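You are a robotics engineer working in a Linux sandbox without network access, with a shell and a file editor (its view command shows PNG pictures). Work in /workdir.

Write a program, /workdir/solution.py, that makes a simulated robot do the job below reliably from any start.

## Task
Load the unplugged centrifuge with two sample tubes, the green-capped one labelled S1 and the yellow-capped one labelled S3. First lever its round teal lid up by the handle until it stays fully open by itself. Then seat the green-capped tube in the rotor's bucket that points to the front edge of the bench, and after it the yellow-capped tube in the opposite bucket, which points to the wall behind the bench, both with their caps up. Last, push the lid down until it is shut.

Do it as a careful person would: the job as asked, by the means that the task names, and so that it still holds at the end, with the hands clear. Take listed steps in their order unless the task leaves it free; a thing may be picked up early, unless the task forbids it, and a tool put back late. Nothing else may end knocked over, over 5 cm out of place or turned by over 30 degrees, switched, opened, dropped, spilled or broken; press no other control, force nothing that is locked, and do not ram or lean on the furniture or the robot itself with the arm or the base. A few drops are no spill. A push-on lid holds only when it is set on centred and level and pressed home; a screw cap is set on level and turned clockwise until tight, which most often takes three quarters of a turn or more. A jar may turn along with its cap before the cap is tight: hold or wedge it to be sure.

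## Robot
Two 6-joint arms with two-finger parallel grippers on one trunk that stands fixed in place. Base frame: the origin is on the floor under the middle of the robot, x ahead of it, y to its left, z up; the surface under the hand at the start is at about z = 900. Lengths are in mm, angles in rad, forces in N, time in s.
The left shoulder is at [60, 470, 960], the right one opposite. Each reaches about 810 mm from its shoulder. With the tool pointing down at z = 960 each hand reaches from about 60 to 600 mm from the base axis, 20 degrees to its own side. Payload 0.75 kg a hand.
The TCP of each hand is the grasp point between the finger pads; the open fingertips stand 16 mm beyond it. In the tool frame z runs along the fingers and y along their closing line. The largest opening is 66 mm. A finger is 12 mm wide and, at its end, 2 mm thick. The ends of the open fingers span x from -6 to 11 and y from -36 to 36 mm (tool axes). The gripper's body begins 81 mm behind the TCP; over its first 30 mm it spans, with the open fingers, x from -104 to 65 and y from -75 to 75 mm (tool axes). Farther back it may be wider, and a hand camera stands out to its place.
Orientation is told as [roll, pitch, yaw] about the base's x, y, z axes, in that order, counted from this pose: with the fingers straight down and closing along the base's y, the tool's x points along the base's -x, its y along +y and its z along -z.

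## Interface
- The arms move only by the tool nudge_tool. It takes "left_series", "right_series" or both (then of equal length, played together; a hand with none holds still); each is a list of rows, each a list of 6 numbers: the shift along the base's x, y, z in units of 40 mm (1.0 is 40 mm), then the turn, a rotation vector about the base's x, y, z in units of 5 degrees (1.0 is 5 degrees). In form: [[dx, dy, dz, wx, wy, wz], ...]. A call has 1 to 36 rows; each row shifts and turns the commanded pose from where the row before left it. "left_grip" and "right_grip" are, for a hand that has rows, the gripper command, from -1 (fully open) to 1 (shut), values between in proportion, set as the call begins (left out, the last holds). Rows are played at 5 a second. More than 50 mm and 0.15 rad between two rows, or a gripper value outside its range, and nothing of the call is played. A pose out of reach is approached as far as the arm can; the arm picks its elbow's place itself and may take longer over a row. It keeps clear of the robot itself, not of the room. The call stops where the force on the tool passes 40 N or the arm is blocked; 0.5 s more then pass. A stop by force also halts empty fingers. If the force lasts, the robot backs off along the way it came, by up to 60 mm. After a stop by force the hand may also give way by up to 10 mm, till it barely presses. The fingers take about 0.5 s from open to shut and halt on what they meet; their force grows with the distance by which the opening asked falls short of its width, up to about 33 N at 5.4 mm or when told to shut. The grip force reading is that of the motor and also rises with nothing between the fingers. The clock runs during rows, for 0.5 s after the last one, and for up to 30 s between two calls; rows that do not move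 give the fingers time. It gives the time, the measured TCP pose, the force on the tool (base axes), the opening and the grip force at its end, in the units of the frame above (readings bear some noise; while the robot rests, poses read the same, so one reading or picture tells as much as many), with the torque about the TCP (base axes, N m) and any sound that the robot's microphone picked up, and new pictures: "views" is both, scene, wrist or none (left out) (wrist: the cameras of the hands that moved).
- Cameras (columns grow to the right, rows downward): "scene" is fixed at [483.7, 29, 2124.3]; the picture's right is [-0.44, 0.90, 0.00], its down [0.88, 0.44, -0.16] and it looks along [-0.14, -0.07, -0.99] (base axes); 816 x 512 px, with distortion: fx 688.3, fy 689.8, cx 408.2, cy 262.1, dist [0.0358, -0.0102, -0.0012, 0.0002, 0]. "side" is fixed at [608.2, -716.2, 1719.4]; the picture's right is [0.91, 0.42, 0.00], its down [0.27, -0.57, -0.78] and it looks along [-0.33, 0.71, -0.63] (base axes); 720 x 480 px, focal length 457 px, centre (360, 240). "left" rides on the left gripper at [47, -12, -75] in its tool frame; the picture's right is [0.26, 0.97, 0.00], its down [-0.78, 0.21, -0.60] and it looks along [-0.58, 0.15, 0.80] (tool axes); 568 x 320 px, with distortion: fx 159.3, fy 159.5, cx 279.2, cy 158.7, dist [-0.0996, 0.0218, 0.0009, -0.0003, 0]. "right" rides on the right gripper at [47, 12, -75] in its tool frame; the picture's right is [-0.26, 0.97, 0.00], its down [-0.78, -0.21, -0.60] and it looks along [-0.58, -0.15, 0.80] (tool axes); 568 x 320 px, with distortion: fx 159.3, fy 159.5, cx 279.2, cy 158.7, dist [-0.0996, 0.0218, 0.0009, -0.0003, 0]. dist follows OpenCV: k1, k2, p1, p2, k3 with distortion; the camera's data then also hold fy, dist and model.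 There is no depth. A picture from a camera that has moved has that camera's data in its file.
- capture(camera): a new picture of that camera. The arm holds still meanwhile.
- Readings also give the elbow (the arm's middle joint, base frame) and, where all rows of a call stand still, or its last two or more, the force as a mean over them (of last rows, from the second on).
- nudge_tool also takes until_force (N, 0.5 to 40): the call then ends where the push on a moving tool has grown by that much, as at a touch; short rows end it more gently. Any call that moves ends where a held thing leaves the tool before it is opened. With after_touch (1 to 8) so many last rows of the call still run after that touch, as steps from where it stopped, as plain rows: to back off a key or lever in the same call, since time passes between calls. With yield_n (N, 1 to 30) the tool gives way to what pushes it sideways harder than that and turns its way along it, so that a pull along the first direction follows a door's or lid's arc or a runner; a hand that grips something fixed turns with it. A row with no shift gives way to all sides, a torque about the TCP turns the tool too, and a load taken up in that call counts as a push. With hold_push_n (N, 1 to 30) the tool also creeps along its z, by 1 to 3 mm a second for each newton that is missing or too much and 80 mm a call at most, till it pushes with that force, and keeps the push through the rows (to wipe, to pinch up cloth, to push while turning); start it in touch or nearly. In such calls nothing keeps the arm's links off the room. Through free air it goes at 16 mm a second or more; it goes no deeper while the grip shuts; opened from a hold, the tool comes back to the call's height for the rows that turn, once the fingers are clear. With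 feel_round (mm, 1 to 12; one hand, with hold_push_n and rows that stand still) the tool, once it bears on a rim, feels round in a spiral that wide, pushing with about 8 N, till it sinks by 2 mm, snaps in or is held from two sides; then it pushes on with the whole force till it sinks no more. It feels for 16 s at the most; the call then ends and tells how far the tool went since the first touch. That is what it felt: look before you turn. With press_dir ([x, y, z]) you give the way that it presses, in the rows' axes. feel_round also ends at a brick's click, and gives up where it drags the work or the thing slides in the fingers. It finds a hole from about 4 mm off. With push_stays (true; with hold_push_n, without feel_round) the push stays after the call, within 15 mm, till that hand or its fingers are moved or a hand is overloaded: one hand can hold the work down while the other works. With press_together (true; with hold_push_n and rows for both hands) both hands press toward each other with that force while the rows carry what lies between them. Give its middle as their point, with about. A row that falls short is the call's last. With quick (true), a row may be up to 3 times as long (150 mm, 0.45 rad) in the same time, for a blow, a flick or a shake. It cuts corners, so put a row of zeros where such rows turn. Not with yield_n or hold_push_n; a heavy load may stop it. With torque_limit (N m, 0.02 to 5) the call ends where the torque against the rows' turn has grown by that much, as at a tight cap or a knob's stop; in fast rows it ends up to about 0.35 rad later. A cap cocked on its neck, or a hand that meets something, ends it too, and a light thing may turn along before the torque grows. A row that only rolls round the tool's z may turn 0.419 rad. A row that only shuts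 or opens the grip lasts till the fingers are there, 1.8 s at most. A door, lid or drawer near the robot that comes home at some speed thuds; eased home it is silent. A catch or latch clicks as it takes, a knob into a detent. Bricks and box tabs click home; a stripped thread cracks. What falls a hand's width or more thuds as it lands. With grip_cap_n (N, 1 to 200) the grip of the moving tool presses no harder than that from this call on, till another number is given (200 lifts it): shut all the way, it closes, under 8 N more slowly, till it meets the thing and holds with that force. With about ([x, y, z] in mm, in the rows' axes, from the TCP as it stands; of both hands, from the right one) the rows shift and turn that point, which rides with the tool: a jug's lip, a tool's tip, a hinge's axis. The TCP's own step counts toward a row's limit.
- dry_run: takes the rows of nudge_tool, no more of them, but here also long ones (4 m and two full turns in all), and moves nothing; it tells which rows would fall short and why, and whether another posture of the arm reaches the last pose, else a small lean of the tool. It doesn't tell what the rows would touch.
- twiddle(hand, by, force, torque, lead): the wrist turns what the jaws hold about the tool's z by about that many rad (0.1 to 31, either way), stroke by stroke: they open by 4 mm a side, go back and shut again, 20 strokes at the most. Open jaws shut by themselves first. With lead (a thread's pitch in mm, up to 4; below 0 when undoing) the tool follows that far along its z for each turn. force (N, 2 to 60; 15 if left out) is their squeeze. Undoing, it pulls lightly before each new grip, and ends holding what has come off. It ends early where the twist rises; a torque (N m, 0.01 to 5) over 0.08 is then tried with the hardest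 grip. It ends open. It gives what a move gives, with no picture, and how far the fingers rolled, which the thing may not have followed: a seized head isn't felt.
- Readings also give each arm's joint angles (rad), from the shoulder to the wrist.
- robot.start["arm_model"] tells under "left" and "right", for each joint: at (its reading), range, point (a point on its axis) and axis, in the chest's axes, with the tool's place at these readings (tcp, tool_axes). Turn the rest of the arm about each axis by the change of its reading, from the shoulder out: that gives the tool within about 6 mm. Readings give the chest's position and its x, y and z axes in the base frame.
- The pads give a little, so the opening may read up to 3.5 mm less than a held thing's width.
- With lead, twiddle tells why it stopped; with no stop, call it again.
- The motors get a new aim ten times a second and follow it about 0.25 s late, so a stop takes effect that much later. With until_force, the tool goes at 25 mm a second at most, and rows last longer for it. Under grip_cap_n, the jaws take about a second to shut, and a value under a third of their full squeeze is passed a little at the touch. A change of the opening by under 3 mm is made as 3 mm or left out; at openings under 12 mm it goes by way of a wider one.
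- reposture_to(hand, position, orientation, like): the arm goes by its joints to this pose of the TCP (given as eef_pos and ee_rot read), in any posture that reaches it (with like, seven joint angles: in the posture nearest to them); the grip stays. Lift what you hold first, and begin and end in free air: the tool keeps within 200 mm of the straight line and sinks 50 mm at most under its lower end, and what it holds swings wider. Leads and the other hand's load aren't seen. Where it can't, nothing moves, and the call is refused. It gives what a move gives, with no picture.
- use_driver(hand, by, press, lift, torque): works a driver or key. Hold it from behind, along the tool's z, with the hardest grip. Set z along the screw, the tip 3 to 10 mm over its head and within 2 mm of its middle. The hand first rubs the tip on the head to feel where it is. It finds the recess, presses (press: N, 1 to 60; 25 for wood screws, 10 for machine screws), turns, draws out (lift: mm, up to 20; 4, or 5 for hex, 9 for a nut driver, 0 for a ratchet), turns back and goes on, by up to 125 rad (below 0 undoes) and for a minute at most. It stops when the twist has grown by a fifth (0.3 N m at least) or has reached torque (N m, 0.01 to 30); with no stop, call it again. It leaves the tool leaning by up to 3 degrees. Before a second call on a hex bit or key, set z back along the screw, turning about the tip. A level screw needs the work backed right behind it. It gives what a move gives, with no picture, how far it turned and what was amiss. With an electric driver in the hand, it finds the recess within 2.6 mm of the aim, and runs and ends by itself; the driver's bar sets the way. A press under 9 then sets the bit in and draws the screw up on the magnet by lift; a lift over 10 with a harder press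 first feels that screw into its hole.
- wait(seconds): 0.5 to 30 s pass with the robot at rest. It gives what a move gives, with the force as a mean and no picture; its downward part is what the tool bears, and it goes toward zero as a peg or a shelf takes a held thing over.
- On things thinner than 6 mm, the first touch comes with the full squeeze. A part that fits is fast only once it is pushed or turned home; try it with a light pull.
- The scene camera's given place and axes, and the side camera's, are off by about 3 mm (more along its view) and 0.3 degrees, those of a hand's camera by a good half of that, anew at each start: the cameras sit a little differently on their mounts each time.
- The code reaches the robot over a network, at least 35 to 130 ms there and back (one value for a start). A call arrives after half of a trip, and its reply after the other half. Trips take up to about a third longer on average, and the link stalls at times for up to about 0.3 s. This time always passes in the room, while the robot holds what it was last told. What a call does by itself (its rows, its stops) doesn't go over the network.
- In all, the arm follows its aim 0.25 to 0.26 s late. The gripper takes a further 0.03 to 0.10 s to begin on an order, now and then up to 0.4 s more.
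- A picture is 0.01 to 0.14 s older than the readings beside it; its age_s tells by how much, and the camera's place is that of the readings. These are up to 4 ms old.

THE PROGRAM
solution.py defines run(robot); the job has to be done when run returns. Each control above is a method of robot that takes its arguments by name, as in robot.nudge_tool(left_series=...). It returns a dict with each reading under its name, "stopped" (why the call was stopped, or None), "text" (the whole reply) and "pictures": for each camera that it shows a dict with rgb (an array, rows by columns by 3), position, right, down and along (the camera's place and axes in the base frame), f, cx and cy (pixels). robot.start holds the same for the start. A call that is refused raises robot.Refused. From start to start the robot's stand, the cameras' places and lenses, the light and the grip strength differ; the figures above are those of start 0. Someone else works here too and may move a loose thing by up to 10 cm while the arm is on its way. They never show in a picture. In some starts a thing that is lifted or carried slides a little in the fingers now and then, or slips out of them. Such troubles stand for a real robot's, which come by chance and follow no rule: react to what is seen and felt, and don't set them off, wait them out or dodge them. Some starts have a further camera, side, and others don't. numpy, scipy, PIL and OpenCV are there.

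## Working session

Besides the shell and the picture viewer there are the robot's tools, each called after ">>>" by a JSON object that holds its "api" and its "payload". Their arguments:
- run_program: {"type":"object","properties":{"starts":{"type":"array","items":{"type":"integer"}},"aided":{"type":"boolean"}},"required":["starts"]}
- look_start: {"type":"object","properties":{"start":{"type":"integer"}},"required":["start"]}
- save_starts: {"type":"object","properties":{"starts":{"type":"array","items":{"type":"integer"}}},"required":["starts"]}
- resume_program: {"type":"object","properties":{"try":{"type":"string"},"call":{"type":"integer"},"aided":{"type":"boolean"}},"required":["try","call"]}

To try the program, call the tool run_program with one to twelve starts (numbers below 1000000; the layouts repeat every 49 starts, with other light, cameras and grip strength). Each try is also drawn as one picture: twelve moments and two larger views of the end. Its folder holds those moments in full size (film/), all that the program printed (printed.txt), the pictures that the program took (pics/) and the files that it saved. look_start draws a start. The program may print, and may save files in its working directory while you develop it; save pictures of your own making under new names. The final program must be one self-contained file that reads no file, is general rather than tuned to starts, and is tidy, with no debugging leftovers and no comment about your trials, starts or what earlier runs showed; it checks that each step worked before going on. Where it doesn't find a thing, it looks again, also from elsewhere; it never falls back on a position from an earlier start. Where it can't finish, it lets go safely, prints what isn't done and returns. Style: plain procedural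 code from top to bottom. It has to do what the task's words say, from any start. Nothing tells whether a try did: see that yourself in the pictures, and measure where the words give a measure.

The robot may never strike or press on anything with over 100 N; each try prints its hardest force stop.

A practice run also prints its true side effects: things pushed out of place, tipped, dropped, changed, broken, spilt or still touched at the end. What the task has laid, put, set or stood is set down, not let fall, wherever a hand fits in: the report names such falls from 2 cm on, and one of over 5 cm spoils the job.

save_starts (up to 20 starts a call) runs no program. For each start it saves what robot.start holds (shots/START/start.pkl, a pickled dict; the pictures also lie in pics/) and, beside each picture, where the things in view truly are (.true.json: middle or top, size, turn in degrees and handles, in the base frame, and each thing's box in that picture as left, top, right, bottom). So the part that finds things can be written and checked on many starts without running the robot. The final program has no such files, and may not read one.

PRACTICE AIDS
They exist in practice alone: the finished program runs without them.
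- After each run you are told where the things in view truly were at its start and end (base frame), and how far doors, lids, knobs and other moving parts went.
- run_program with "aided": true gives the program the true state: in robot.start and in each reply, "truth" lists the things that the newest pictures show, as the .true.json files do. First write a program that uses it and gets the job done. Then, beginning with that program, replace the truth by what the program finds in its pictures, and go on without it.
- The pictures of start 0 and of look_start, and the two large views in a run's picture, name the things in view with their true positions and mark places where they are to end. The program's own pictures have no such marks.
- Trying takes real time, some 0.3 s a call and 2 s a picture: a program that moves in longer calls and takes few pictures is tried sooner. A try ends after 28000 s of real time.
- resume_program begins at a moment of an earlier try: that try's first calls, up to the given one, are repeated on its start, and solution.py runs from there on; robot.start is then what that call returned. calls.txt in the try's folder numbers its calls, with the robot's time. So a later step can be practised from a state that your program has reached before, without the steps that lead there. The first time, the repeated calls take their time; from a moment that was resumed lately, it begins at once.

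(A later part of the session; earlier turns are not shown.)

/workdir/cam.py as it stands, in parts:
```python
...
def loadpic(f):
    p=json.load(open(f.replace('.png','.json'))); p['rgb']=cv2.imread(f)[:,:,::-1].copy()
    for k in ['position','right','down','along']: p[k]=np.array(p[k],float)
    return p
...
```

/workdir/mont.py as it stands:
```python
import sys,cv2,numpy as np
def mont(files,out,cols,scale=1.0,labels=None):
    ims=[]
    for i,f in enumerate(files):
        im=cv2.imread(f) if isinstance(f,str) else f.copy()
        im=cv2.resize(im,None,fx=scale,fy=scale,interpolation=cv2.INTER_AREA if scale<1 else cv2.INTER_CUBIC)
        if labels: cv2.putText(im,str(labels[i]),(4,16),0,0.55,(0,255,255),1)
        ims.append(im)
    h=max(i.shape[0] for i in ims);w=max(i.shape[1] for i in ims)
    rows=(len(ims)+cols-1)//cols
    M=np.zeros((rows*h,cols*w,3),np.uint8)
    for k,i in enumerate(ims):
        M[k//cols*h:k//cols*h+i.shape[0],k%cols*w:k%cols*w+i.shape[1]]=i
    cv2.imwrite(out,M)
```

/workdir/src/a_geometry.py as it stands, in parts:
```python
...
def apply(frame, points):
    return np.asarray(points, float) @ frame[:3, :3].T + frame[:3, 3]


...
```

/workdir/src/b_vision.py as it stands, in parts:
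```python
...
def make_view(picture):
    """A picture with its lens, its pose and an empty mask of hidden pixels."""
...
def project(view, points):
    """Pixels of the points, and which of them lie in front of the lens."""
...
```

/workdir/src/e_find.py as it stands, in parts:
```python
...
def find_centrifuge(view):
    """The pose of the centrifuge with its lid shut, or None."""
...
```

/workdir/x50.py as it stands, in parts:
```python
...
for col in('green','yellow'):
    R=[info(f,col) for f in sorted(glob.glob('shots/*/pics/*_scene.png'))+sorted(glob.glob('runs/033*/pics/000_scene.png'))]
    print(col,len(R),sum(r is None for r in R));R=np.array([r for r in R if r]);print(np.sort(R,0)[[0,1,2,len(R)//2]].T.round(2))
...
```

>>> {"api": "run_program", "payload": {"starts": [342563,996908,161176,417002,685554,53631,78954,864168,564913,101702,386452,614097]}}

```text
start 342563: the program ran to its end; ended at 321 s after 164 calls; force stops 0; side effects: none; picture: runs/036_start342563/film.png
truly, at the start (base frame, mm): centrifuge lid middle [440.0, 151.0, 1063.0], turned to -0.0 degrees (shut 0.0, open 100.0); sample tube middle [422.0, -100.0, 938.0], turned -90.0 degrees; sample tube middle [422.0, -220.0, 938.0], turned -90.0 degrees; notebook cover middle [390.0, 600.0, 912.0], turned to -0.0 degrees (shut 0.0, open 175.0); bench centrifuge cord middle [457.0, 428.0, 911.0]; notebook middle [390.0, 600.0, 905.0], turned -90.0 degrees; tube cap middle [393.0, -220.0, 938.0], turned -90.0 degrees; marker pen middle [550.0, 600.0, 909.0], turned -90.0 degrees; centrifuge rotor middle [440.0, 150.0, 994.0], turned to -0.0 degrees (shut 0.0, open 360.0); bench centrifuge middle [440.0, 152.0, 976.0], turned 0.0 degrees; gas manifold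 middle [622.0, -615.0, 994.0], turned -90.0 degrees; tube stand middle [440.0, -160.0, 915.0], turned -90.0 degrees; vial head middle [669.0, -583.0, 998.0], turned -90.0 degrees; vial head middle [661.0, -646.0, 1000.0], turned -90.0 degrees; tube cap middle [393.0, -100.0, 938.0], turned -90.0 degrees
truly, at the end (base frame, mm): centrifuge lid middle [440.0, 151.0, 1063.0], turned to -0.0 degrees (shut 0.0, open 100.0); sample tube middle [385.0, 151.0, 1012.0], turned -110.0 degrees; sample tube middle [495.0, 150.0, 1012.0], turned -123.0 degrees; notebook cover middle [390.0, 600.0, 912.0], turned to -0.0 degrees (shut 0.0, open 175.0); bench centrifuge cord middle [457.0, 428.0, 911.0]; notebook middle [390.0, 600.0, 905.0], turned -90.0 degrees; tube cap middle [385.0, 151.0, 1042.0], turned -110.0 degrees; tube cap middle [495.0, 150.0, 1042.0], turned -123.0 degrees; centrifuge rotor middle [440.0, 150.0, 994.0], turned to -0.9 degrees (shut 0.0, open 360.0); gas manifold middle [622.0, -615.0, 994.0], turned -90.0 degrees; marker pen middle [550.0, 600.0, 909.0], turned -90.0 degrees; vial head middle [669.0, -583.0, 998.0], turned -90.0 degrees; tube stand middle [440.0, -159.0, 915.0], turned -90.0 degrees; bench centrifuge middle [440.0, 152.0, 976.0], turned 0.0 degrees; vial head middle [661.0, -646.0, 1000.0], turned -90.0 degrees
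truly, parts that move: centrifuge lid turns from 0 (shut) to 100 (open) degrees: -0 at the start, -0 to 100 on the way, -0 at the end; notebook cover turns from 0 (shut) to 175 (open) degrees: -0 at the start, -0 to -0 on the way, -0 at the end; centrifuge rotor turns from 0 (shut) to 360 (open) degrees: -0 at the start, -0.9 to -0 on the way, -0.9 at the end; centrifuge start button slides from 0 (shut) to 3 (open) mm: -0 at the start, -0 to -0 on the way, -0 at the end; centrifuge stop button slides from 0 (shut) to 3 (open) mm: -0 at the start, -0 to -0 on the way, -0 at the end; centrifuge mains switch turns from -12 (shut) to 12 (open) degrees: -12 at the start, -12 to -12 on the way, -12 at the end; lid lock bolt slides from 0 (shut) to 20 (open) mm: -0 at the start, -0 to -0 on the way, -0 at the end
Done: both tubes are seated and the lid is shut.

start 996908: the program ran to its end; ended at 308 s after 163 calls; force stops 0; side effects: none; picture: runs/036_start996908/film.png
truly, at the start (base frame, mm): centrifuge lid middle [440.0, 51.0, 1063.0], turned to -0.0 degrees (shut 0.0, open 100.0); sample tube middle [422.0, -200.0, 938.0], turned -90.0 degrees; left centrifuge bucket top [385.0, 50.0, 980.0], turned 0.0 degrees; sample tube middle [422.0, -320.0, 938.0], turned -90.0 degrees; notebook cover middle [390.0, 500.0, 912.0], turned to -0.0 degrees (shut 0.0, open 175.0); notebook middle [390.0, 500.0, 905.0], turned -90.0 degrees; tube cap middle [393.0, -320.0, 938.0], turned -90.0 degrees; bench centrifuge cord middle [457.0, 328.0, 911.0]; tube stand middle [440.0, -260.0, 915.0], turned -90.0 degrees; marker pen middle [550.0, 500.0, 909.0], turned -90.0 degrees; tube cap middle [393.0, -200.0, 938.0], turned -90.0 degrees
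truly, at the end (base frame, mm): centrifuge lid middle [440.0, 51.0, 1063.0], turned to -0.0 degrees (shut 0.0, open 100.0); sample tube middle [385.0, 51.0, 1012.0], turned -110.0 degrees; left centrifuge bucket top [385.0, 50.0, 980.0], turned 0.0 degrees; sample tube middle [495.0, 50.0, 1012.0], turned -121.0 degrees; notebook cover middle [390.0, 500.0, 912.0], turned to -0.0 degrees (shut 0.0, open 175.0); notebook middle [390.0, 500.0, 905.0], turned -90.0 degrees; tube stand middle [440.0, -260.0, 915.0], turned -90.0 degrees; bench centrifuge cord middle [457.0, 328.0, 911.0]; marker pen middle [550.0, 500.0, 909.0], turned -90.0 degrees
truly, parts that move: centrifuge lid turns from 0 (shut) to 100 (open) degrees: -0 at the start, -0 to 100 on the way, -0 at the end; notebook cover turns from 0 (shut) to 175 (open) degrees: -0 at the start, -0 to -0 on the way, -0 at the end; centrifuge rotor turns from 0 (shut) to 360 (open) degrees: -0 at the start, -0.2 to 0.1 on the way, -0.2 at the end; centrifuge start button slides from 0 (shut) to 3 (open) mm: -0 at the start, -0 to -0 on the way, -0 at the end; centrifuge stop button slides from 0 (shut) to 3 (open) mm: -0 at the start, -0 to -0 on the way, -0 at the end; centrifuge mains switch turns from -12 (shut) to 12 (open) degrees: -12 at the start, -12 to -12 on the way, -12 at the end
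Done: both tubes are seated and the lid is shut.

start 161176: the program ran to its end; ended at 329 s after 176 calls; force stops 0; side effects: none; picture: runs/036_start161176/film.png
truly, at the start (base frame, mm): centrifuge lid middle [440.0, 51.0, 1063.0], turned to -0.0 degrees (shut 0.0, open 100.0); sample tube middle [422.0, -200.0, 938.0], turned -90.0 degrees; left centrifuge bucket top [385.0, 50.0, 980.0], turned 0.0 degrees; sample tube middle [422.0, -320.0, 938.0], turned -90.0 degrees; notebook cover middle [390.0, 500.0, 912.0], turned to -0.0 degrees (shut 0.0, open 175.0); notebook middle [390.0, 500.0, 905.0], turned -90.0 degrees; tube cap middle [393.0, -320.0, 938.0], turned -90.0 degrees; bench centrifuge cord middle [457.0, 328.0, 911.0]; tube stand middle [440.0, -260.0, 915.0], turned -90.0 degrees; marker pen middle [550.0, 500.0, 909.0], turned -90.0 degrees; tube cap middle [393.0, -200.0, 938.0], turned -90.0 degrees
truly, at the end (base frame, mm): centrifuge lid middle [440.0, 51.0, 1063.0], turned to -0.0 degrees (shut 0.0, open 100.0); sample tube middle [384.0, 50.0, 1012.0], turned -98.0 degrees; sample tube middle [495.0, 51.0, 1012.0], turned -112.0 degrees; notebook cover middle [390.0, 500.0, 912.0], turned to -0.0 degrees (shut 0.0, open 175.0); notebook middle [390.0, 500.0, 905.0], turned -90.0 degrees; tube stand middle [440.0, -260.0, 915.0], turned -90.0 degrees; bench centrifuge cord middle [457.0, 328.0, 911.0]; marker pen middle [550.0, 500.0, 909.0], turned -90.0 degrees
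truly, parts that move: centrifuge lid turns from 0 (shut) to 100 (open) degrees: -0 at the start, -0 to 99.5 on the way, -0 at the end; notebook cover turns from 0 (shut) to 175 (open) degrees: -0 at the start, -0 to -0 on the way, -0 at the end; centrifuge rotor turns from 0 (shut) to 360 (open) degrees: -0 at the start, -0.1 to 0.8 on the way, 0.8 at the end; centrifuge start button slides from 0 (shut) to 3 (open) mm: -0 at the start, -0 to -0 on the way, -0 at the end; centrifuge stop button slides from 0 (shut) to 3 (open) mm: -0 at the start, -0 to -0 on the way, -0 at the end; centrifuge mains switch turns from -12 (shut) to 12 (open) degrees: -12 at the start, -12 to -12 on the way, -12 at the end; lid lock bolt slides from 0 (shut) to 20 (open) mm: -0 at the start, -0 to -0 on the way, -0 at the end
Done: both tubes are seated and the lid is shut.

start 417002: the program ran to its end; ended at 311 s after 157 calls; force stops 0; side effects: none; picture: runs/036_start417002/film.png
truly, at the start (base frame, mm): centrifuge lid middle [440.0, 51.0, 1063.0], turned to -0.0 degrees (shut 0.0, open 100.0); sample tube middle [422.0, -200.0, 938.0], turned -90.0 degrees; left centrifuge bucket top [385.0, 50.0, 980.0], turned 0.0 degrees; sample tube middle [422.0, -320.0, 938.0], turned -90.0 degrees; notebook cover middle [390.0, 500.0, 912.0], turned to -0.0 degrees (shut 0.0, open 175.0); notebook middle [390.0, 500.0, 905.0], turned -90.0 degrees; tube cap middle [393.0, -320.0, 938.0], turned -90.0 degrees; bench centrifuge cord middle [457.0, 328.0, 911.0]; tube stand middle [440.0, -260.0, 915.0], turned -90.0 degrees; marker pen middle [550.0, 500.0, 909.0], turned -90.0 degrees; tube cap middle [393.0, -200.0, 938.0], turned -90.0 degrees
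truly, at the end (base frame, mm): centrifuge lid middle [440.0, 51.0, 1063.0], turned to -0.0 degrees (shut 0.0, open 100.0); sample tube middle [385.0, 51.0, 1012.0], turned -109.0 degrees; sample tube middle [495.0, 50.0, 1012.0], turned -121.0 degrees; notebook cover middle [390.0, 500.0, 912.0], turned to -0.0 degrees (shut 0.0, open 175.0); notebook middle [390.0, 500.0, 905.0], turned -90.0 degrees; tube stand middle [440.0, -260.0, 915.0], turned -90.0 degrees; bench centrifuge cord middle [457.0, 328.0, 911.0]; marker pen middle [550.0, 500.0, 909.0], turned -90.0 degrees
truly, parts that move: centrifuge lid turns from 0 (shut) to 100 (open) degrees: -0 at the start, -0 to 100 on the way, -0 at the end; notebook cover turns from 0 (shut) to 175 (open) degrees: -0 at the start, -0 to -0 on the way, -0 at the end; centrifuge rotor turns from 0 (shut) to 360 (open) degrees: -0 at the start, -0.8 to 0.1 on the way, 0.1 at the end; centrifuge mains switch turns from -12 (shut) to 12 (open) degrees: -12 at the start, -12 to -12 on the way, -12 at the end; lid lock bolt slides from 0 (shut) to 20 (open) mm: -0 at the start, -0 to -0 on the way, -0 at the end; centrifuge start button slides from 0 (shut) to 3 (open) mm: -0 at the start, -0 to -0 on the way, -0 at the end; centrifuge stop button slides from 0 (shut) to 3 (open) mm: -0 at the start, -0 to -0 on the way, -0 at the end
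Done: both tubes are seated and the lid is shut.

start 685554: the program ran to its end; ended at 316 s after 164 calls; force stops 0; side effects: none; picture: runs/036_start685554/film.png
truly, at the start (base frame, mm): centrifuge lid middle [540.0, 51.0, 1063.0], turned to -0.0 degrees (shut 0.0, open 100.0); sample tube middle [522.0, -200.0, 938.0], turned -90.0 degrees; sample tube middle [522.0, -320.0, 938.0], turned -90.0 degrees; notebook cover middle [490.0, 500.0, 912.0], turned to -0.0 degrees (shut 0.0, open 175.0); notebook middle [490.0, 500.0, 905.0], turned -90.0 degrees; tube cap middle [493.0, -320.0, 938.0], turned -90.0 degrees; bench centrifuge cord middle [557.0, 328.0, 911.0]; tube cap middle [493.0, -200.0, 938.0], turned -90.0 degrees; tube stand middle [540.0, -260.0, 915.0], turned -90.0 degrees; marker pen middle [650.0, 500.0, 909.0], turned -90.0 degrees
truly, at the end (base frame, mm): centrifuge lid middle [540.0, 51.0, 1063.0], turned to -0.0 degrees (shut 0.0, open 100.0); sample tube middle [484.0, 49.0, 1012.0], turned -111.0 degrees; left centrifuge bucket top [485.0, 50.0, 980.0], turned 0.0 degrees; sample tube middle [595.0, 50.0, 1012.0], turned -111.0 degrees; notebook cover middle [490.0, 500.0, 912.0], turned to -0.0 degrees (shut 0.0, open 175.0); notebook middle [490.0, 500.0, 905.0], turned -90.0 degrees; tube stand middle [540.0, -260.0, 915.0], turned -90.0 degrees; bench centrifuge cord middle [557.0, 328.0, 911.0]
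truly, parts that move: centrifuge lid turns from 0 (shut) to 100 (open) degrees: -0 at the start, -0 to 99.7 on the way, -0 at the end; notebook cover turns from 0 (shut) to 175 (open) degrees: -0 at the start, -0 to -0 on the way, -0 at the end; centrifuge rotor turns from 0 (shut) to 360 (open) degrees: -0 at the start, -0 to 0.8 on the way, 0.3 at the end; centrifuge start button slides from 0 (shut) to 3 (open) mm: -0 at the start, -0 to -0 on the way, -0 at the end; centrifuge stop button slides from 0 (shut) to 3 (open) mm: -0 at the start, -0 to -0 on the way, -0 at the end; centrifuge mains switch turns from -12 (shut) to 12 (open) degrees: -12 at the start, -12 to -12 on the way, -12 at the end; lid lock bolt slides from 0 (shut) to 20 (open) mm: -0 at the start, -0 to -0 on the way, -0 at the end
Done: both tubes are seated and the lid is shut.

start 53631: the program ran to its end; ended at 312 s after 164 calls; force stops 0; side effects: none; picture: runs/036_start53631/film.png
truly, at the start (base frame, mm): centrifuge lid middle [440.0, 151.0, 1063.0], turned to -0.0 degrees (shut 0.0, open 100.0); sample tube middle [422.0, -100.0, 938.0], turned -90.0 degrees; sample tube middle [422.0, -220.0, 938.0], turned -90.0 degrees; notebook cover middle [390.0, 600.0, 912.0], turned to -0.0 degrees (shut 0.0, open 175.0); bench centrifuge cord middle [457.0, 428.0, 911.0]; notebook middle [390.0, 600.0, 905.0], turned -90.0 degrees; tube cap middle [393.0, -220.0, 938.0], turned -90.0 degrees; marker pen middle [550.0, 600.0, 909.0], turned -90.0 degrees; centrifuge rotor middle [440.0, 150.0, 994.0], turned to -0.0 degrees (shut 0.0, open 360.0); bench centrifuge middle [440.0, 152.0, 976.0], turned 0.0 degrees; gas manifold middle [622.0, -615.0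, 994.0], turned -90.0 degrees; tube stand middle [440.0, -160.0, 915.0], turned -90.0 degrees; vial head middle [669.0, -583.0, 998.0], turned -90.0 degrees; vial head middle [661.0, -646.0, 1000.0], turned -90.0 degrees; tube cap middle [393.0, -100.0, 938.0], turned -90.0 degrees
truly, at the end (base frame, mm): centrifuge lid middle [440.0, 151.0, 1063.0], turned to -0.0 degrees (shut 0.0, open 100.0); sample tube middle [385.0, 148.0, 1012.0], turned -131.0 degrees; sample tube middle [495.0, 151.0, 1012.0], turned -125.0 degrees; notebook cover middle [390.0, 600.0, 912.0], turned to -0.0 degrees (shut 0.0, open 175.0); bench centrifuge cord middle [457.0, 428.0, 911.0]; notebook middle [390.0, 600.0, 905.0], turned -90.0 degrees; tube cap middle [385.0, 148.0, 1042.0], turned -131.0 degrees; tube cap middle [495.0, 151.0, 1042.0], turned -125.0 degrees; centrifuge rotor middle [440.0, 150.0, 994.0], turned to 1.0 degrees (shut 0.0, open 360.0); marker pen middle [550.0, 600.0, 909.0], turned -90.0 degrees; gas manifold middle [622.0, -615.0, 994.0], turned -90.0 degrees; tube stand middle [440.0, -158.0, 915.0], turned -90.0 degrees; vial head middle [669.0, -583.0, 998.0], turned -90.0 degrees; bench centrifuge middle [440.0, 152.0, 976.0], turned 0.0 degrees
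truly, parts that move: centrifuge lid turns from 0 (shut) to 100 (open) degrees: -0 at the start, -0 to 99.8 on the way, -0 at the end; notebook cover turns from 0 (shut) to 175 (open) degrees: -0 at the start, -0 to -0 on the way, -0 at the end; centrifuge rotor turns from 0 (shut) to 360 (open) degrees: -0 at the start, -0.1 to 1.2 on the way, 1 at the end; centrifuge start button slides from 0 (shut) to 3 (open) mm: -0 at the start, -0 to -0 on the way, -0 at the end; centrifuge mains switch turns from -12 (shut) to 12 (open) degrees: -12 at the start, -12 to -12 on the way, -12 at the end; lid lock bolt slides from 0 (shut) to 20 (open) mm: -0 at the start, -0 to -0 on the way, -0 at the end; centrifuge stop button slides from 0 (shut) to 3 (open) mm: -0 at the start, -0 to -0 on the way, -0 at the end
Done: both tubes are seated and the lid is shut.

start 78954: the program ran to its end; ended at 316 s after 166 calls; force stops 0; side effects: none; picture: runs/036_start78954/film.png
truly, at the start (base frame, mm): centrifuge lid middle [440.0, 51.0, 1063.0], turned to -0.0 degrees (shut 0.0, open 100.0); sample tube middle [422.0, -200.0, 938.0], turned -90.0 degrees; left centrifuge bucket top [385.0, 50.0, 980.0], turned 0.0 degrees; sample tube middle [422.0, -320.0, 938.0], turned -90.0 degrees; notebook cover middle [390.0, 500.0, 912.0], turned to -0.0 degrees (shut 0.0, open 175.0); notebook middle [390.0, 500.0, 905.0], turned -90.0 degrees; tube cap middle [393.0, -320.0, 938.0], turned -90.0 degrees; bench centrifuge cord middle [457.0, 328.0, 911.0]; tube stand middle [440.0, -260.0, 915.0], turned -90.0 degrees; marker pen middle [550.0, 500.0, 909.0], turned -90.0 degrees; tube cap middle [393.0, -200.0, 938.0], turned -90.0 degrees
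truly, at the end (base frame, mm): centrifuge lid middle [440.0, 51.0, 1063.0], turned to -0.0 degrees (shut 0.0, open 100.0); sample tube middle [385.0, 51.0, 1012.0], turned -99.0 degrees; sample tube middle [495.0, 49.0, 1012.0], turned -97.0 degrees; notebook cover middle [390.0, 500.0, 912.0], turned to -0.0 degrees (shut 0.0, open 175.0); notebook middle [390.0, 500.0, 905.0], turned -90.0 degrees; tube stand middle [440.0, -260.0, 915.0], turned -90.0 degrees; bench centrifuge cord middle [457.0, 328.0, 911.0]; marker pen middle [550.0, 500.0, 909.0], turned -90.0 degrees
truly, parts that move: centrifuge lid turns from 0 (shut) to 100 (open) degrees: -0 at the start, -0 to 99.3 on the way, -0 at the end; notebook cover turns from 0 (shut) to 175 (open) degrees: -0 at the start, -0 to -0 on the way, -0 at the end; centrifuge rotor turns from 0 (shut) to 360 (open) degrees: -0 at the start, -0.7 to -0 on the way, -0.7 at the end; centrifuge start button slides from 0 (shut) to 3 (open) mm: -0 at the start, -0 to -0 on the way, -0 at the end; centrifuge stop button slides from 0 (shut) to 3 (open) mm: -0 at the start, -0 to -0 on the way, -0 at the end; centrifuge mains switch turns from -12 (shut) to 12 (open) degrees: -12 at the start, -12 to -12 on the way, -12 at the end; lid lock bolt slides from 0 (shut) to 20 (open) mm: -0 at the start, -0 to -0 on the way, -0 at the end
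Done: both tubes are seated and the lid is shut.

start 864168: the program ran to its end; ended at 304 s after 155 calls; force stops 0; side effects: none; picture: runs/036_start864168/film.png
truly, at the start (base frame, mm): centrifuge lid middle [440.0, 151.0, 1063.0], turned to -0.0 degrees (shut 0.0, open 100.0); sample tube middle [422.0, -100.0, 938.0], turned -90.0 degrees; sample tube middle [422.0, -220.0, 938.0], turned -90.0 degrees; notebook cover middle [390.0, 600.0, 912.0], turned to -0.0 degrees (shut 0.0, open 175.0); bench centrifuge cord middle [457.0, 428.0, 911.0]; notebook middle [390.0, 600.0, 905.0], turned -90.0 degrees; tube cap middle [393.0, -220.0, 938.0], turned -90.0 degrees; marker pen middle [550.0, 600.0, 909.0], turned -90.0 degrees; centrifuge rotor middle [440.0, 150.0, 994.0], turned to -0.0 degrees (shut 0.0, open 360.0); bench centrifuge middle [440.0, 152.0, 976.0], turned 0.0 degrees; gas manifold middle [622.0, -615.0, 994.0], turned -90.0 degrees; tube stand middle [440.0, -160.0, 915.0], turned -90.0 degrees; vial head middle [669.0, -583.0, 998.0], turned -90.0 degrees; vial head middle [661.0, -646.0, 1000.0], turned -90.0 degrees; tube cap middle [393.0, -100.0, 938.0], turned -90.0 degrees
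truly, at the end (base frame, mm): centrifuge lid middle [440.0, 151.0, 1063.0], turned to -0.0 degrees (shut 0.0, open 100.0); sample tube middle [384.0, 150.0, 1012.0], turned -128.0 degrees; sample tube middle [495.0, 150.0, 1012.0], turned -123.0 degrees; notebook cover middle [390.0, 600.0, 912.0], turned to -0.0 degrees (shut 0.0, open 175.0); bench centrifuge cord middle [457.0, 428.0, 911.0]; notebook middle [390.0, 600.0, 905.0], turned -90.0 degrees; tube cap middle [384.0, 150.0, 1042.0], turned -128.0 degrees; tube cap middle [495.0, 150.0, 1042.0], turned -123.0 degrees; centrifuge rotor middle [440.0, 150.0, 994.0], turned to -0.3 degrees (shut 0.0, open 360.0); marker pen middle [550.0, 600.0, 909.0], turned -90.0 degrees; gas manifold middle [622.0, -615.0, 994.0], turned -90.0 degrees; tube stand middle [440.0, -160.0, 915.0], turned -90.0 degrees; vial head middle [669.0, -583.0, 998.0], turned -90.0 degrees; bench centrifuge middle [440.0, 152.0, 976.0], turned 0.0 degrees; vial head middle [661.0, -646.0, 1000.0], turned -90.0 degrees
truly, parts that move: centrifuge lid turns from 0 (shut) to 100 (open) degrees: -0 at the start, -0 to 100 on the way, -0 at the end; notebook cover turns from 0 (shut) to 175 (open) degrees: -0 at the start, -0 to -0 on the way, -0 at the end; centrifuge rotor turns from 0 (shut) to 360 (open) degrees: -0 at the start, -0.4 to -0 on the way, -0.3 at the end; centrifuge start button slides from 0 (shut) to 3 (open) mm: -0 at the start, -0 to -0 on the way, -0 at the end; centrifuge stop button slides from 0 (shut) to 3 (open) mm: -0 at the start, -0 to -0 on the way, -0 at the end; centrifuge mains switch turns from -12 (shut) to 12 (open) degrees: -12 at the start, -12 to -12 on the way, -12 at the end; lid lock bolt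 slides from 0 (shut) to 20 (open) mm: -0 at the start, -0 to -0 on the way, -0 at the end
Done: both tubes are seated and the lid is shut.

start 564913: the program ran to its end; ended at 332 s after 183 calls; force stops 1, the hardest at 40 N; side effects: none; picture: runs/036_start564913/film.png
truly, at the start (base frame, mm): centrifuge lid middle [540.0, 51.0, 1063.0], turned to -0.0 degrees (shut 0.0, open 100.0); sample tube middle [522.0, -200.0, 938.0], turned -90.0 degrees; sample tube middle [522.0, -320.0, 938.0], turned -90.0 degrees; notebook cover middle [490.0, 500.0, 912.0], turned to -0.0 degrees (shut 0.0, open 175.0); notebook middle [490.0, 500.0, 905.0], turned -90.0 degrees; tube cap middle [493.0, -320.0, 938.0], turned -90.0 degrees; bench centrifuge cord middle [557.0, 328.0, 911.0]; tube cap middle [493.0, -200.0, 938.0], turned -90.0 degrees; tube stand middle [540.0, -260.0, 915.0], turned -90.0 degrees; marker pen middle [650.0, 500.0, 909.0], turned -90.0 degrees
truly, at the end (base frame, mm): centrifuge lid middle [540.0, 51.0, 1063.0], turned to -0.0 degrees (shut 0.0, open 100.0); sample tube middle [486.0, 49.0, 1012.0], turned -120.0 degrees; left centrifuge bucket top [486.0, 50.0, 980.0], turned 1.0 degrees; sample tube middle [595.0, 51.0, 1012.0], turned -124.0 degrees; notebook cover middle [490.0, 500.0, 912.0], turned to -0.0 degrees (shut 0.0, open 175.0); notebook middle [490.0, 500.0, 905.0], turned -90.0 degrees; tube stand middle [539.0, -263.0, 915.0], turned -90.0 degrees; bench centrifuge cord middle [557.0, 327.0, 911.0]
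truly, parts that move: centrifuge lid turns from 0 (shut) to 100 (open) degrees: -0 at the start, -0 to 100 on the way, -0 at the end; notebook cover turns from 0 (shut) to 175 (open) degrees: -0 at the start, -0 to -0 on the way, -0 at the end; centrifuge rotor turns from 0 (shut) to 360 (open) degrees: -0 at the start, -0.7 to 0.3 on the way, 0.3 at the end; centrifuge start button slides from 0 (shut) to 3 (open) mm: -0 at the start, -0 to -0 on the way, -0 at the end; centrifuge stop button slides from 0 (shut) to 3 (open) mm: -0 at the start, -0 to -0 on the way, -0 at the end; centrifuge mains switch turns from -12 (shut) to 12 (open) degrees: -12 at the start, -12 to -12 on the way, -12 at the end; lid lock bolt slides from 0 (shut) to 20 (open) mm: -0 at the start, -0 to -0 on the way, -0 at the end
Done: both tubes are seated and the lid is shut.

start 101702: the program ran to its end; ended at 313 s after 168 calls; force stops 0; side effects: none; picture: runs/036_start101702/film.png
truly, at the start (base frame, mm): centrifuge lid middle [440.0, 151.0, 1063.0], turned to -0.0 degrees (shut 0.0, open 100.0); sample tube middle [422.0, -100.0, 938.0], turned -90.0 degrees; sample tube middle [422.0, -220.0, 938.0], turned -90.0 degrees; notebook cover middle [390.0, 600.0, 912.0], turned to -0.0 degrees (shut 0.0, open 175.0); bench centrifuge cord middle [457.0, 428.0, 911.0]; notebook middle [390.0, 600.0, 905.0], turned -90.0 degrees; tube cap middle [393.0, -220.0, 938.0], turned -90.0 degrees; marker pen middle [550.0, 600.0, 909.0], turned -90.0 degrees; centrifuge rotor middle [440.0, 150.0, 994.0], turned to -0.0 degrees (shut 0.0, open 360.0); bench centrifuge middle [440.0, 152.0, 976.0], turned 0.0 degrees; gas manifold middle [622.0, -615.0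, 994.0], turned -90.0 degrees; vial head middle [669.0, -583.0, 998.0], turned -90.0 degrees; tube stand middle [440.0, -160.0, 915.0], turned -90.0 degrees; vial head middle [661.0, -646.0, 1000.0], turned -90.0 degrees; tube cap middle [393.0, -100.0, 938.0], turned -90.0 degrees
truly, at the end (base frame, mm): centrifuge lid middle [440.0, 151.0, 1063.0], turned to -0.0 degrees (shut 0.0, open 100.0); sample tube middle [385.0, 151.0, 1012.0], turned -101.0 degrees; sample tube middle [496.0, 151.0, 1012.0], turned -108.0 degrees; notebook cover middle [390.0, 600.0, 912.0], turned to -0.0 degrees (shut 0.0, open 175.0); bench centrifuge cord middle [457.0, 428.0, 911.0]; notebook middle [390.0, 600.0, 905.0], turned -90.0 degrees; tube cap middle [385.0, 151.0, 1042.0], turned -101.0 degrees; tube cap middle [496.0, 151.0, 1042.0], turned -108.0 degrees; centrifuge rotor middle [440.0, 150.0, 994.0], turned to -0.3 degrees (shut 0.0, open 360.0); marker pen middle [550.0, 600.0, 909.0], turned -90.0 degrees; gas manifold middle [622.0, -615.0, 994.0], turned -90.0 degrees; vial head middle [669.0, -583.0, 998.0], turned -90.0 degrees; tube stand middle [440.0, -160.0, 915.0], turned -90.0 degrees; bench centrifuge middle [440.0, 152.0, 976.0], turned 0.0 degrees; vial head middle [661.0, -646.0, 1000.0], turned -90.0 degrees
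truly, parts that move: centrifuge lid turns from 0 (shut) to 100 (open) degrees: -0 at the start, -0 to 100 on the way, -0 at the end; notebook cover turns from 0 (shut) to 175 (open) degrees: -0 at the start, -0 to -0 on the way, -0 at the end; centrifuge rotor turns from 0 (shut) to 360 (open) degrees: -0 at the start, -0.6 to -0 on the way, -0.3 at the end; centrifuge stop button slides from 0 (shut) to 3 (open) mm: -0 at the start, -0 to -0 on the way, -0 at the end; centrifuge mains switch turns from -12 (shut) to 12 (open) degrees: -12 at the start, -12 to -12 on the way, -12 at the end; lid lock bolt slides from 0 (shut) to 20 (open) mm: -0 at the start, -0 to -0 on the way, -0 at the end; centrifuge start button slides from 0 (shut) to 3 (open) mm: -0 at the start, -0 to -0 on the way, -0 at the end
Done: both tubes are seated and the lid is shut.

start 386452: the program ran to its end; ended at 313 s after 164 calls; force stops 1, the hardest at 40 N; side effects: none; picture: runs/036_start386452/film.png
truly, at the start (base frame, mm): centrifuge lid middle [540.0, 51.0, 1063.0], turned to -0.0 degrees (shut 0.0, open 100.0); sample tube middle [522.0, -200.0, 938.0], turned -90.0 degrees; sample tube middle [522.0, -320.0, 938.0], turned -90.0 degrees; notebook cover middle [490.0, 500.0, 912.0], turned to -0.0 degrees (shut 0.0, open 175.0); notebook middle [490.0, 500.0, 905.0], turned -90.0 degrees; tube cap middle [493.0, -320.0, 938.0], turned -90.0 degrees; bench centrifuge cord middle [557.0, 328.0, 911.0]; tube cap middle [493.0, -200.0, 938.0], turned -90.0 degrees; tube stand middle [540.0, -260.0, 915.0], turned -90.0 degrees; marker pen middle [650.0, 500.0, 909.0], turned -90.0 degrees
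truly, at the end (base frame, mm): centrifuge lid middle [540.0, 51.0, 1063.0], turned to -0.0 degrees (shut 0.0, open 100.0); sample tube middle [484.0, 51.0, 1012.0], turned -110.0 degrees; left centrifuge bucket top [485.0, 51.0, 980.0], turned -1.0 degrees; sample tube middle [595.0, 49.0, 1012.0], turned -125.0 degrees; notebook cover middle [490.0, 500.0, 912.0], turned to -0.0 degrees (shut 0.0, open 175.0); notebook middle [490.0, 500.0, 905.0], turned -90.0 degrees; tube stand middle [540.0, -260.0, 915.0], turned -90.0 degrees; bench centrifuge cord middle [557.0, 328.0, 911.0]
truly, parts that move: centrifuge lid turns from 0 (shut) to 100 (open) degrees: -0 at the start, -0 to 100 on the way, -0 at the end; notebook cover turns from 0 (shut) to 175 (open) degrees: -0 at the start, -0 to -0 on the way, -0 at the end; centrifuge rotor turns from 0 (shut) to 360 (open) degrees: -0 at the start, -0.7 to -0 on the way, -0.7 at the end; centrifuge start button slides from 0 (shut) to 3 (open) mm: -0 at the start, -0 to -0 on the way, -0 at the end; centrifuge mains switch turns from -12 (shut) to 12 (open) degrees: -12 at the start, -12 to -12 on the way, -12 at the end; lid lock bolt slides from 0 (shut) to 20 (open) mm: -0 at the start, -0 to -0 on the way, -0 at the end; centrifuge stop button slides from 0 (shut) to 3 (open) mm: -0 at the start, -0 to -0 on the way, -0 at the end
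Done: both tubes are seated and the lid is shut.

start 614097: the program ran to its end; ended at 350 s after 194 calls; force stops 6, the hardest at 40 N; side effects: none; picture: runs/036_start614097/film.png
truly, at the start (base frame, mm): centrifuge lid middle [540.0, 51.0, 1063.0], turned to -0.0 degrees (shut 0.0, open 100.0); sample tube middle [522.0, -200.0, 938.0], turned -90.0 degrees; sample tube middle [522.0, -320.0, 938.0], turned -90.0 degrees; notebook cover middle [490.0, 500.0, 912.0], turned to -0.0 degrees (shut 0.0, open 175.0); notebook middle [490.0, 500.0, 905.0], turned -90.0 degrees; tube cap middle [493.0, -320.0, 938.0], turned -90.0 degrees; bench centrifuge cord middle [557.0, 328.0, 911.0]; tube cap middle [493.0, -200.0, 938.0], turned -90.0 degrees; tube stand middle [540.0, -260.0, 915.0], turned -90.0 degrees; marker pen middle [650.0, 500.0, 909.0], turned -90.0 degrees
truly, at the end (base frame, mm): centrifuge lid middle [541.0, 52.0, 1063.0], turned to -0.0 degrees (shut 0.0, open 100.0); sample tube middle [485.0, 52.0, 1012.0], turned -124.0 degrees; left centrifuge bucket top [486.0, 52.0, 980.0], turned -1.0 degrees; sample tube middle [596.0, 50.0, 1012.0], turned -125.0 degrees; notebook cover middle [490.0, 500.0, 912.0], turned to -0.0 degrees (shut 0.0, open 175.0); notebook middle [490.0, 500.0, 905.0], turned -90.0 degrees; tube stand middle [540.0, -260.0, 915.0], turned -90.0 degrees; bench centrifuge cord middle [557.0, 327.0, 911.0]
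truly, parts that move: centrifuge lid turns from 0 (shut) to 100 (open) degrees: -0 at the start, -0 to 100 on the way, -0 at the end; notebook cover turns from 0 (shut) to 175 (open) degrees: -0 at the start, -0 to -0 on the way, -0 at the end; centrifuge rotor turns from 0 (shut) to 360 (open) degrees: -0 at the start, -1.8 to 1 on the way, -1.7 at the end; centrifuge start button slides from 0 (shut) to 3 (open) mm: -0 at the start, -0 to -0 on the way, -0 at the end; centrifuge stop button slides from 0 (shut) to 3 (open) mm: -0 at the start, -0 to -0 on the way, -0 at the end; centrifuge mains switch turns from -12 (shut) to 12 (open) degrees: -12 at the start, -12 to -12 on the way, -12 at the end; lid lock bolt slides from 0 (shut) to 20 (open) mm: -0 at the start, -0 to -0 on the way, -0 at the end
Done: both tubes are seated and the lid is shut.
```

```bash
cd /workdir && cat > x51.py <<'EOF'
from dv import *
R=sys.argv[1];T=[]
for d in sorted(glob.glob(f'runs/{R}_*')):
    P=sorted(glob.glob(d+'/pics/*_scene.png'));v0=make_view(loadpic(P[0]));B=find_centrifuge(v0);v=make_view(loadpic(P[-2]))
    c=project(v,apply(B,[0,30,140]))[0][0].astype(int);im=cv2.copyMakeBorder(v['rgb'][:,:,::-1].astype('uint8'),150,150,150,150,0)[c[1]+30:c[1]+270,c[0]:c[0]+300].copy()
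    cv2.putText(im,d.split('start')[1],(4,16),0,0.55,(0,0,255),2);T.append(im)
    L=open(d+'/calls.txt').read().splitlines();print(d[9:],len(P),'scene pics; stops:',[l.split()[0] for l in L if 'stop' in l.lower()])
while len(T)%4: T.append(T[0]*0)
cv2.imwrite(f'check_{R}.png',np.vstack([np.hstack(T[i:i+4]) for i in range(0,len(T),4)]))
EOF
python x51.py 036; sed -n 10,16p runs/036_start614097/calls.txt | cut -c1-160
```

```text
start101702 11 scene pics; stops: []
start161176 11 scene pics; stops: []
start342563 11 scene pics; stops: []
start386452 11 scene pics; stops: []
start417002 11 scene pics; stops: []
start53631 12 scene pics; stops: []
start564913 10 scene pics; stops: []
start614097 11 scene pics; stops: []
start685554 11 scene pics; stops: []
start78954 11 scene pics; stops: []
start864168 11 scene pics; stops: []
start996908 11 scene pics; stops: []
10 19.6 s nudge_tool
11 21.1 s nudge_tool
12 22.8 s nudge_tool
13 25.0 s nudge_tool
14 28.7 s nudge_tool
15 34.9 s nudge_tool
16 41.5 s nudge_tool
```

View /workdir/check_036.png

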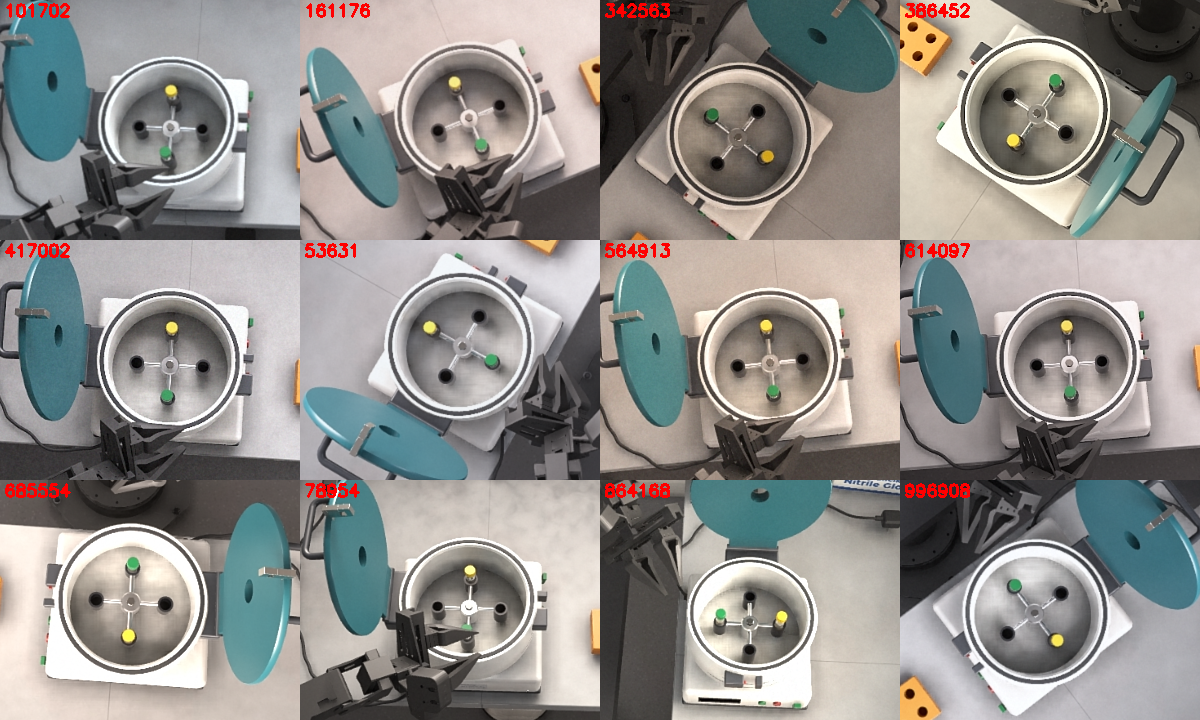

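```bash
cd /workdir && cmp solution.py final_036.py && echo same && ls runs | tail -2 && python -c "
L=[457710,700033,63816,956893,228127,42317,93122,255353,580814,448140,490024,245005]
print([x%49 for x in L]); print([s for s in range(700000,700049) if s%49==19])"
```

```text
same
036_start864168
036_start996908
[1, 19, 18, 21, 32, 30, 22, 14, 17, 35, 24, 5]
[700033]
```

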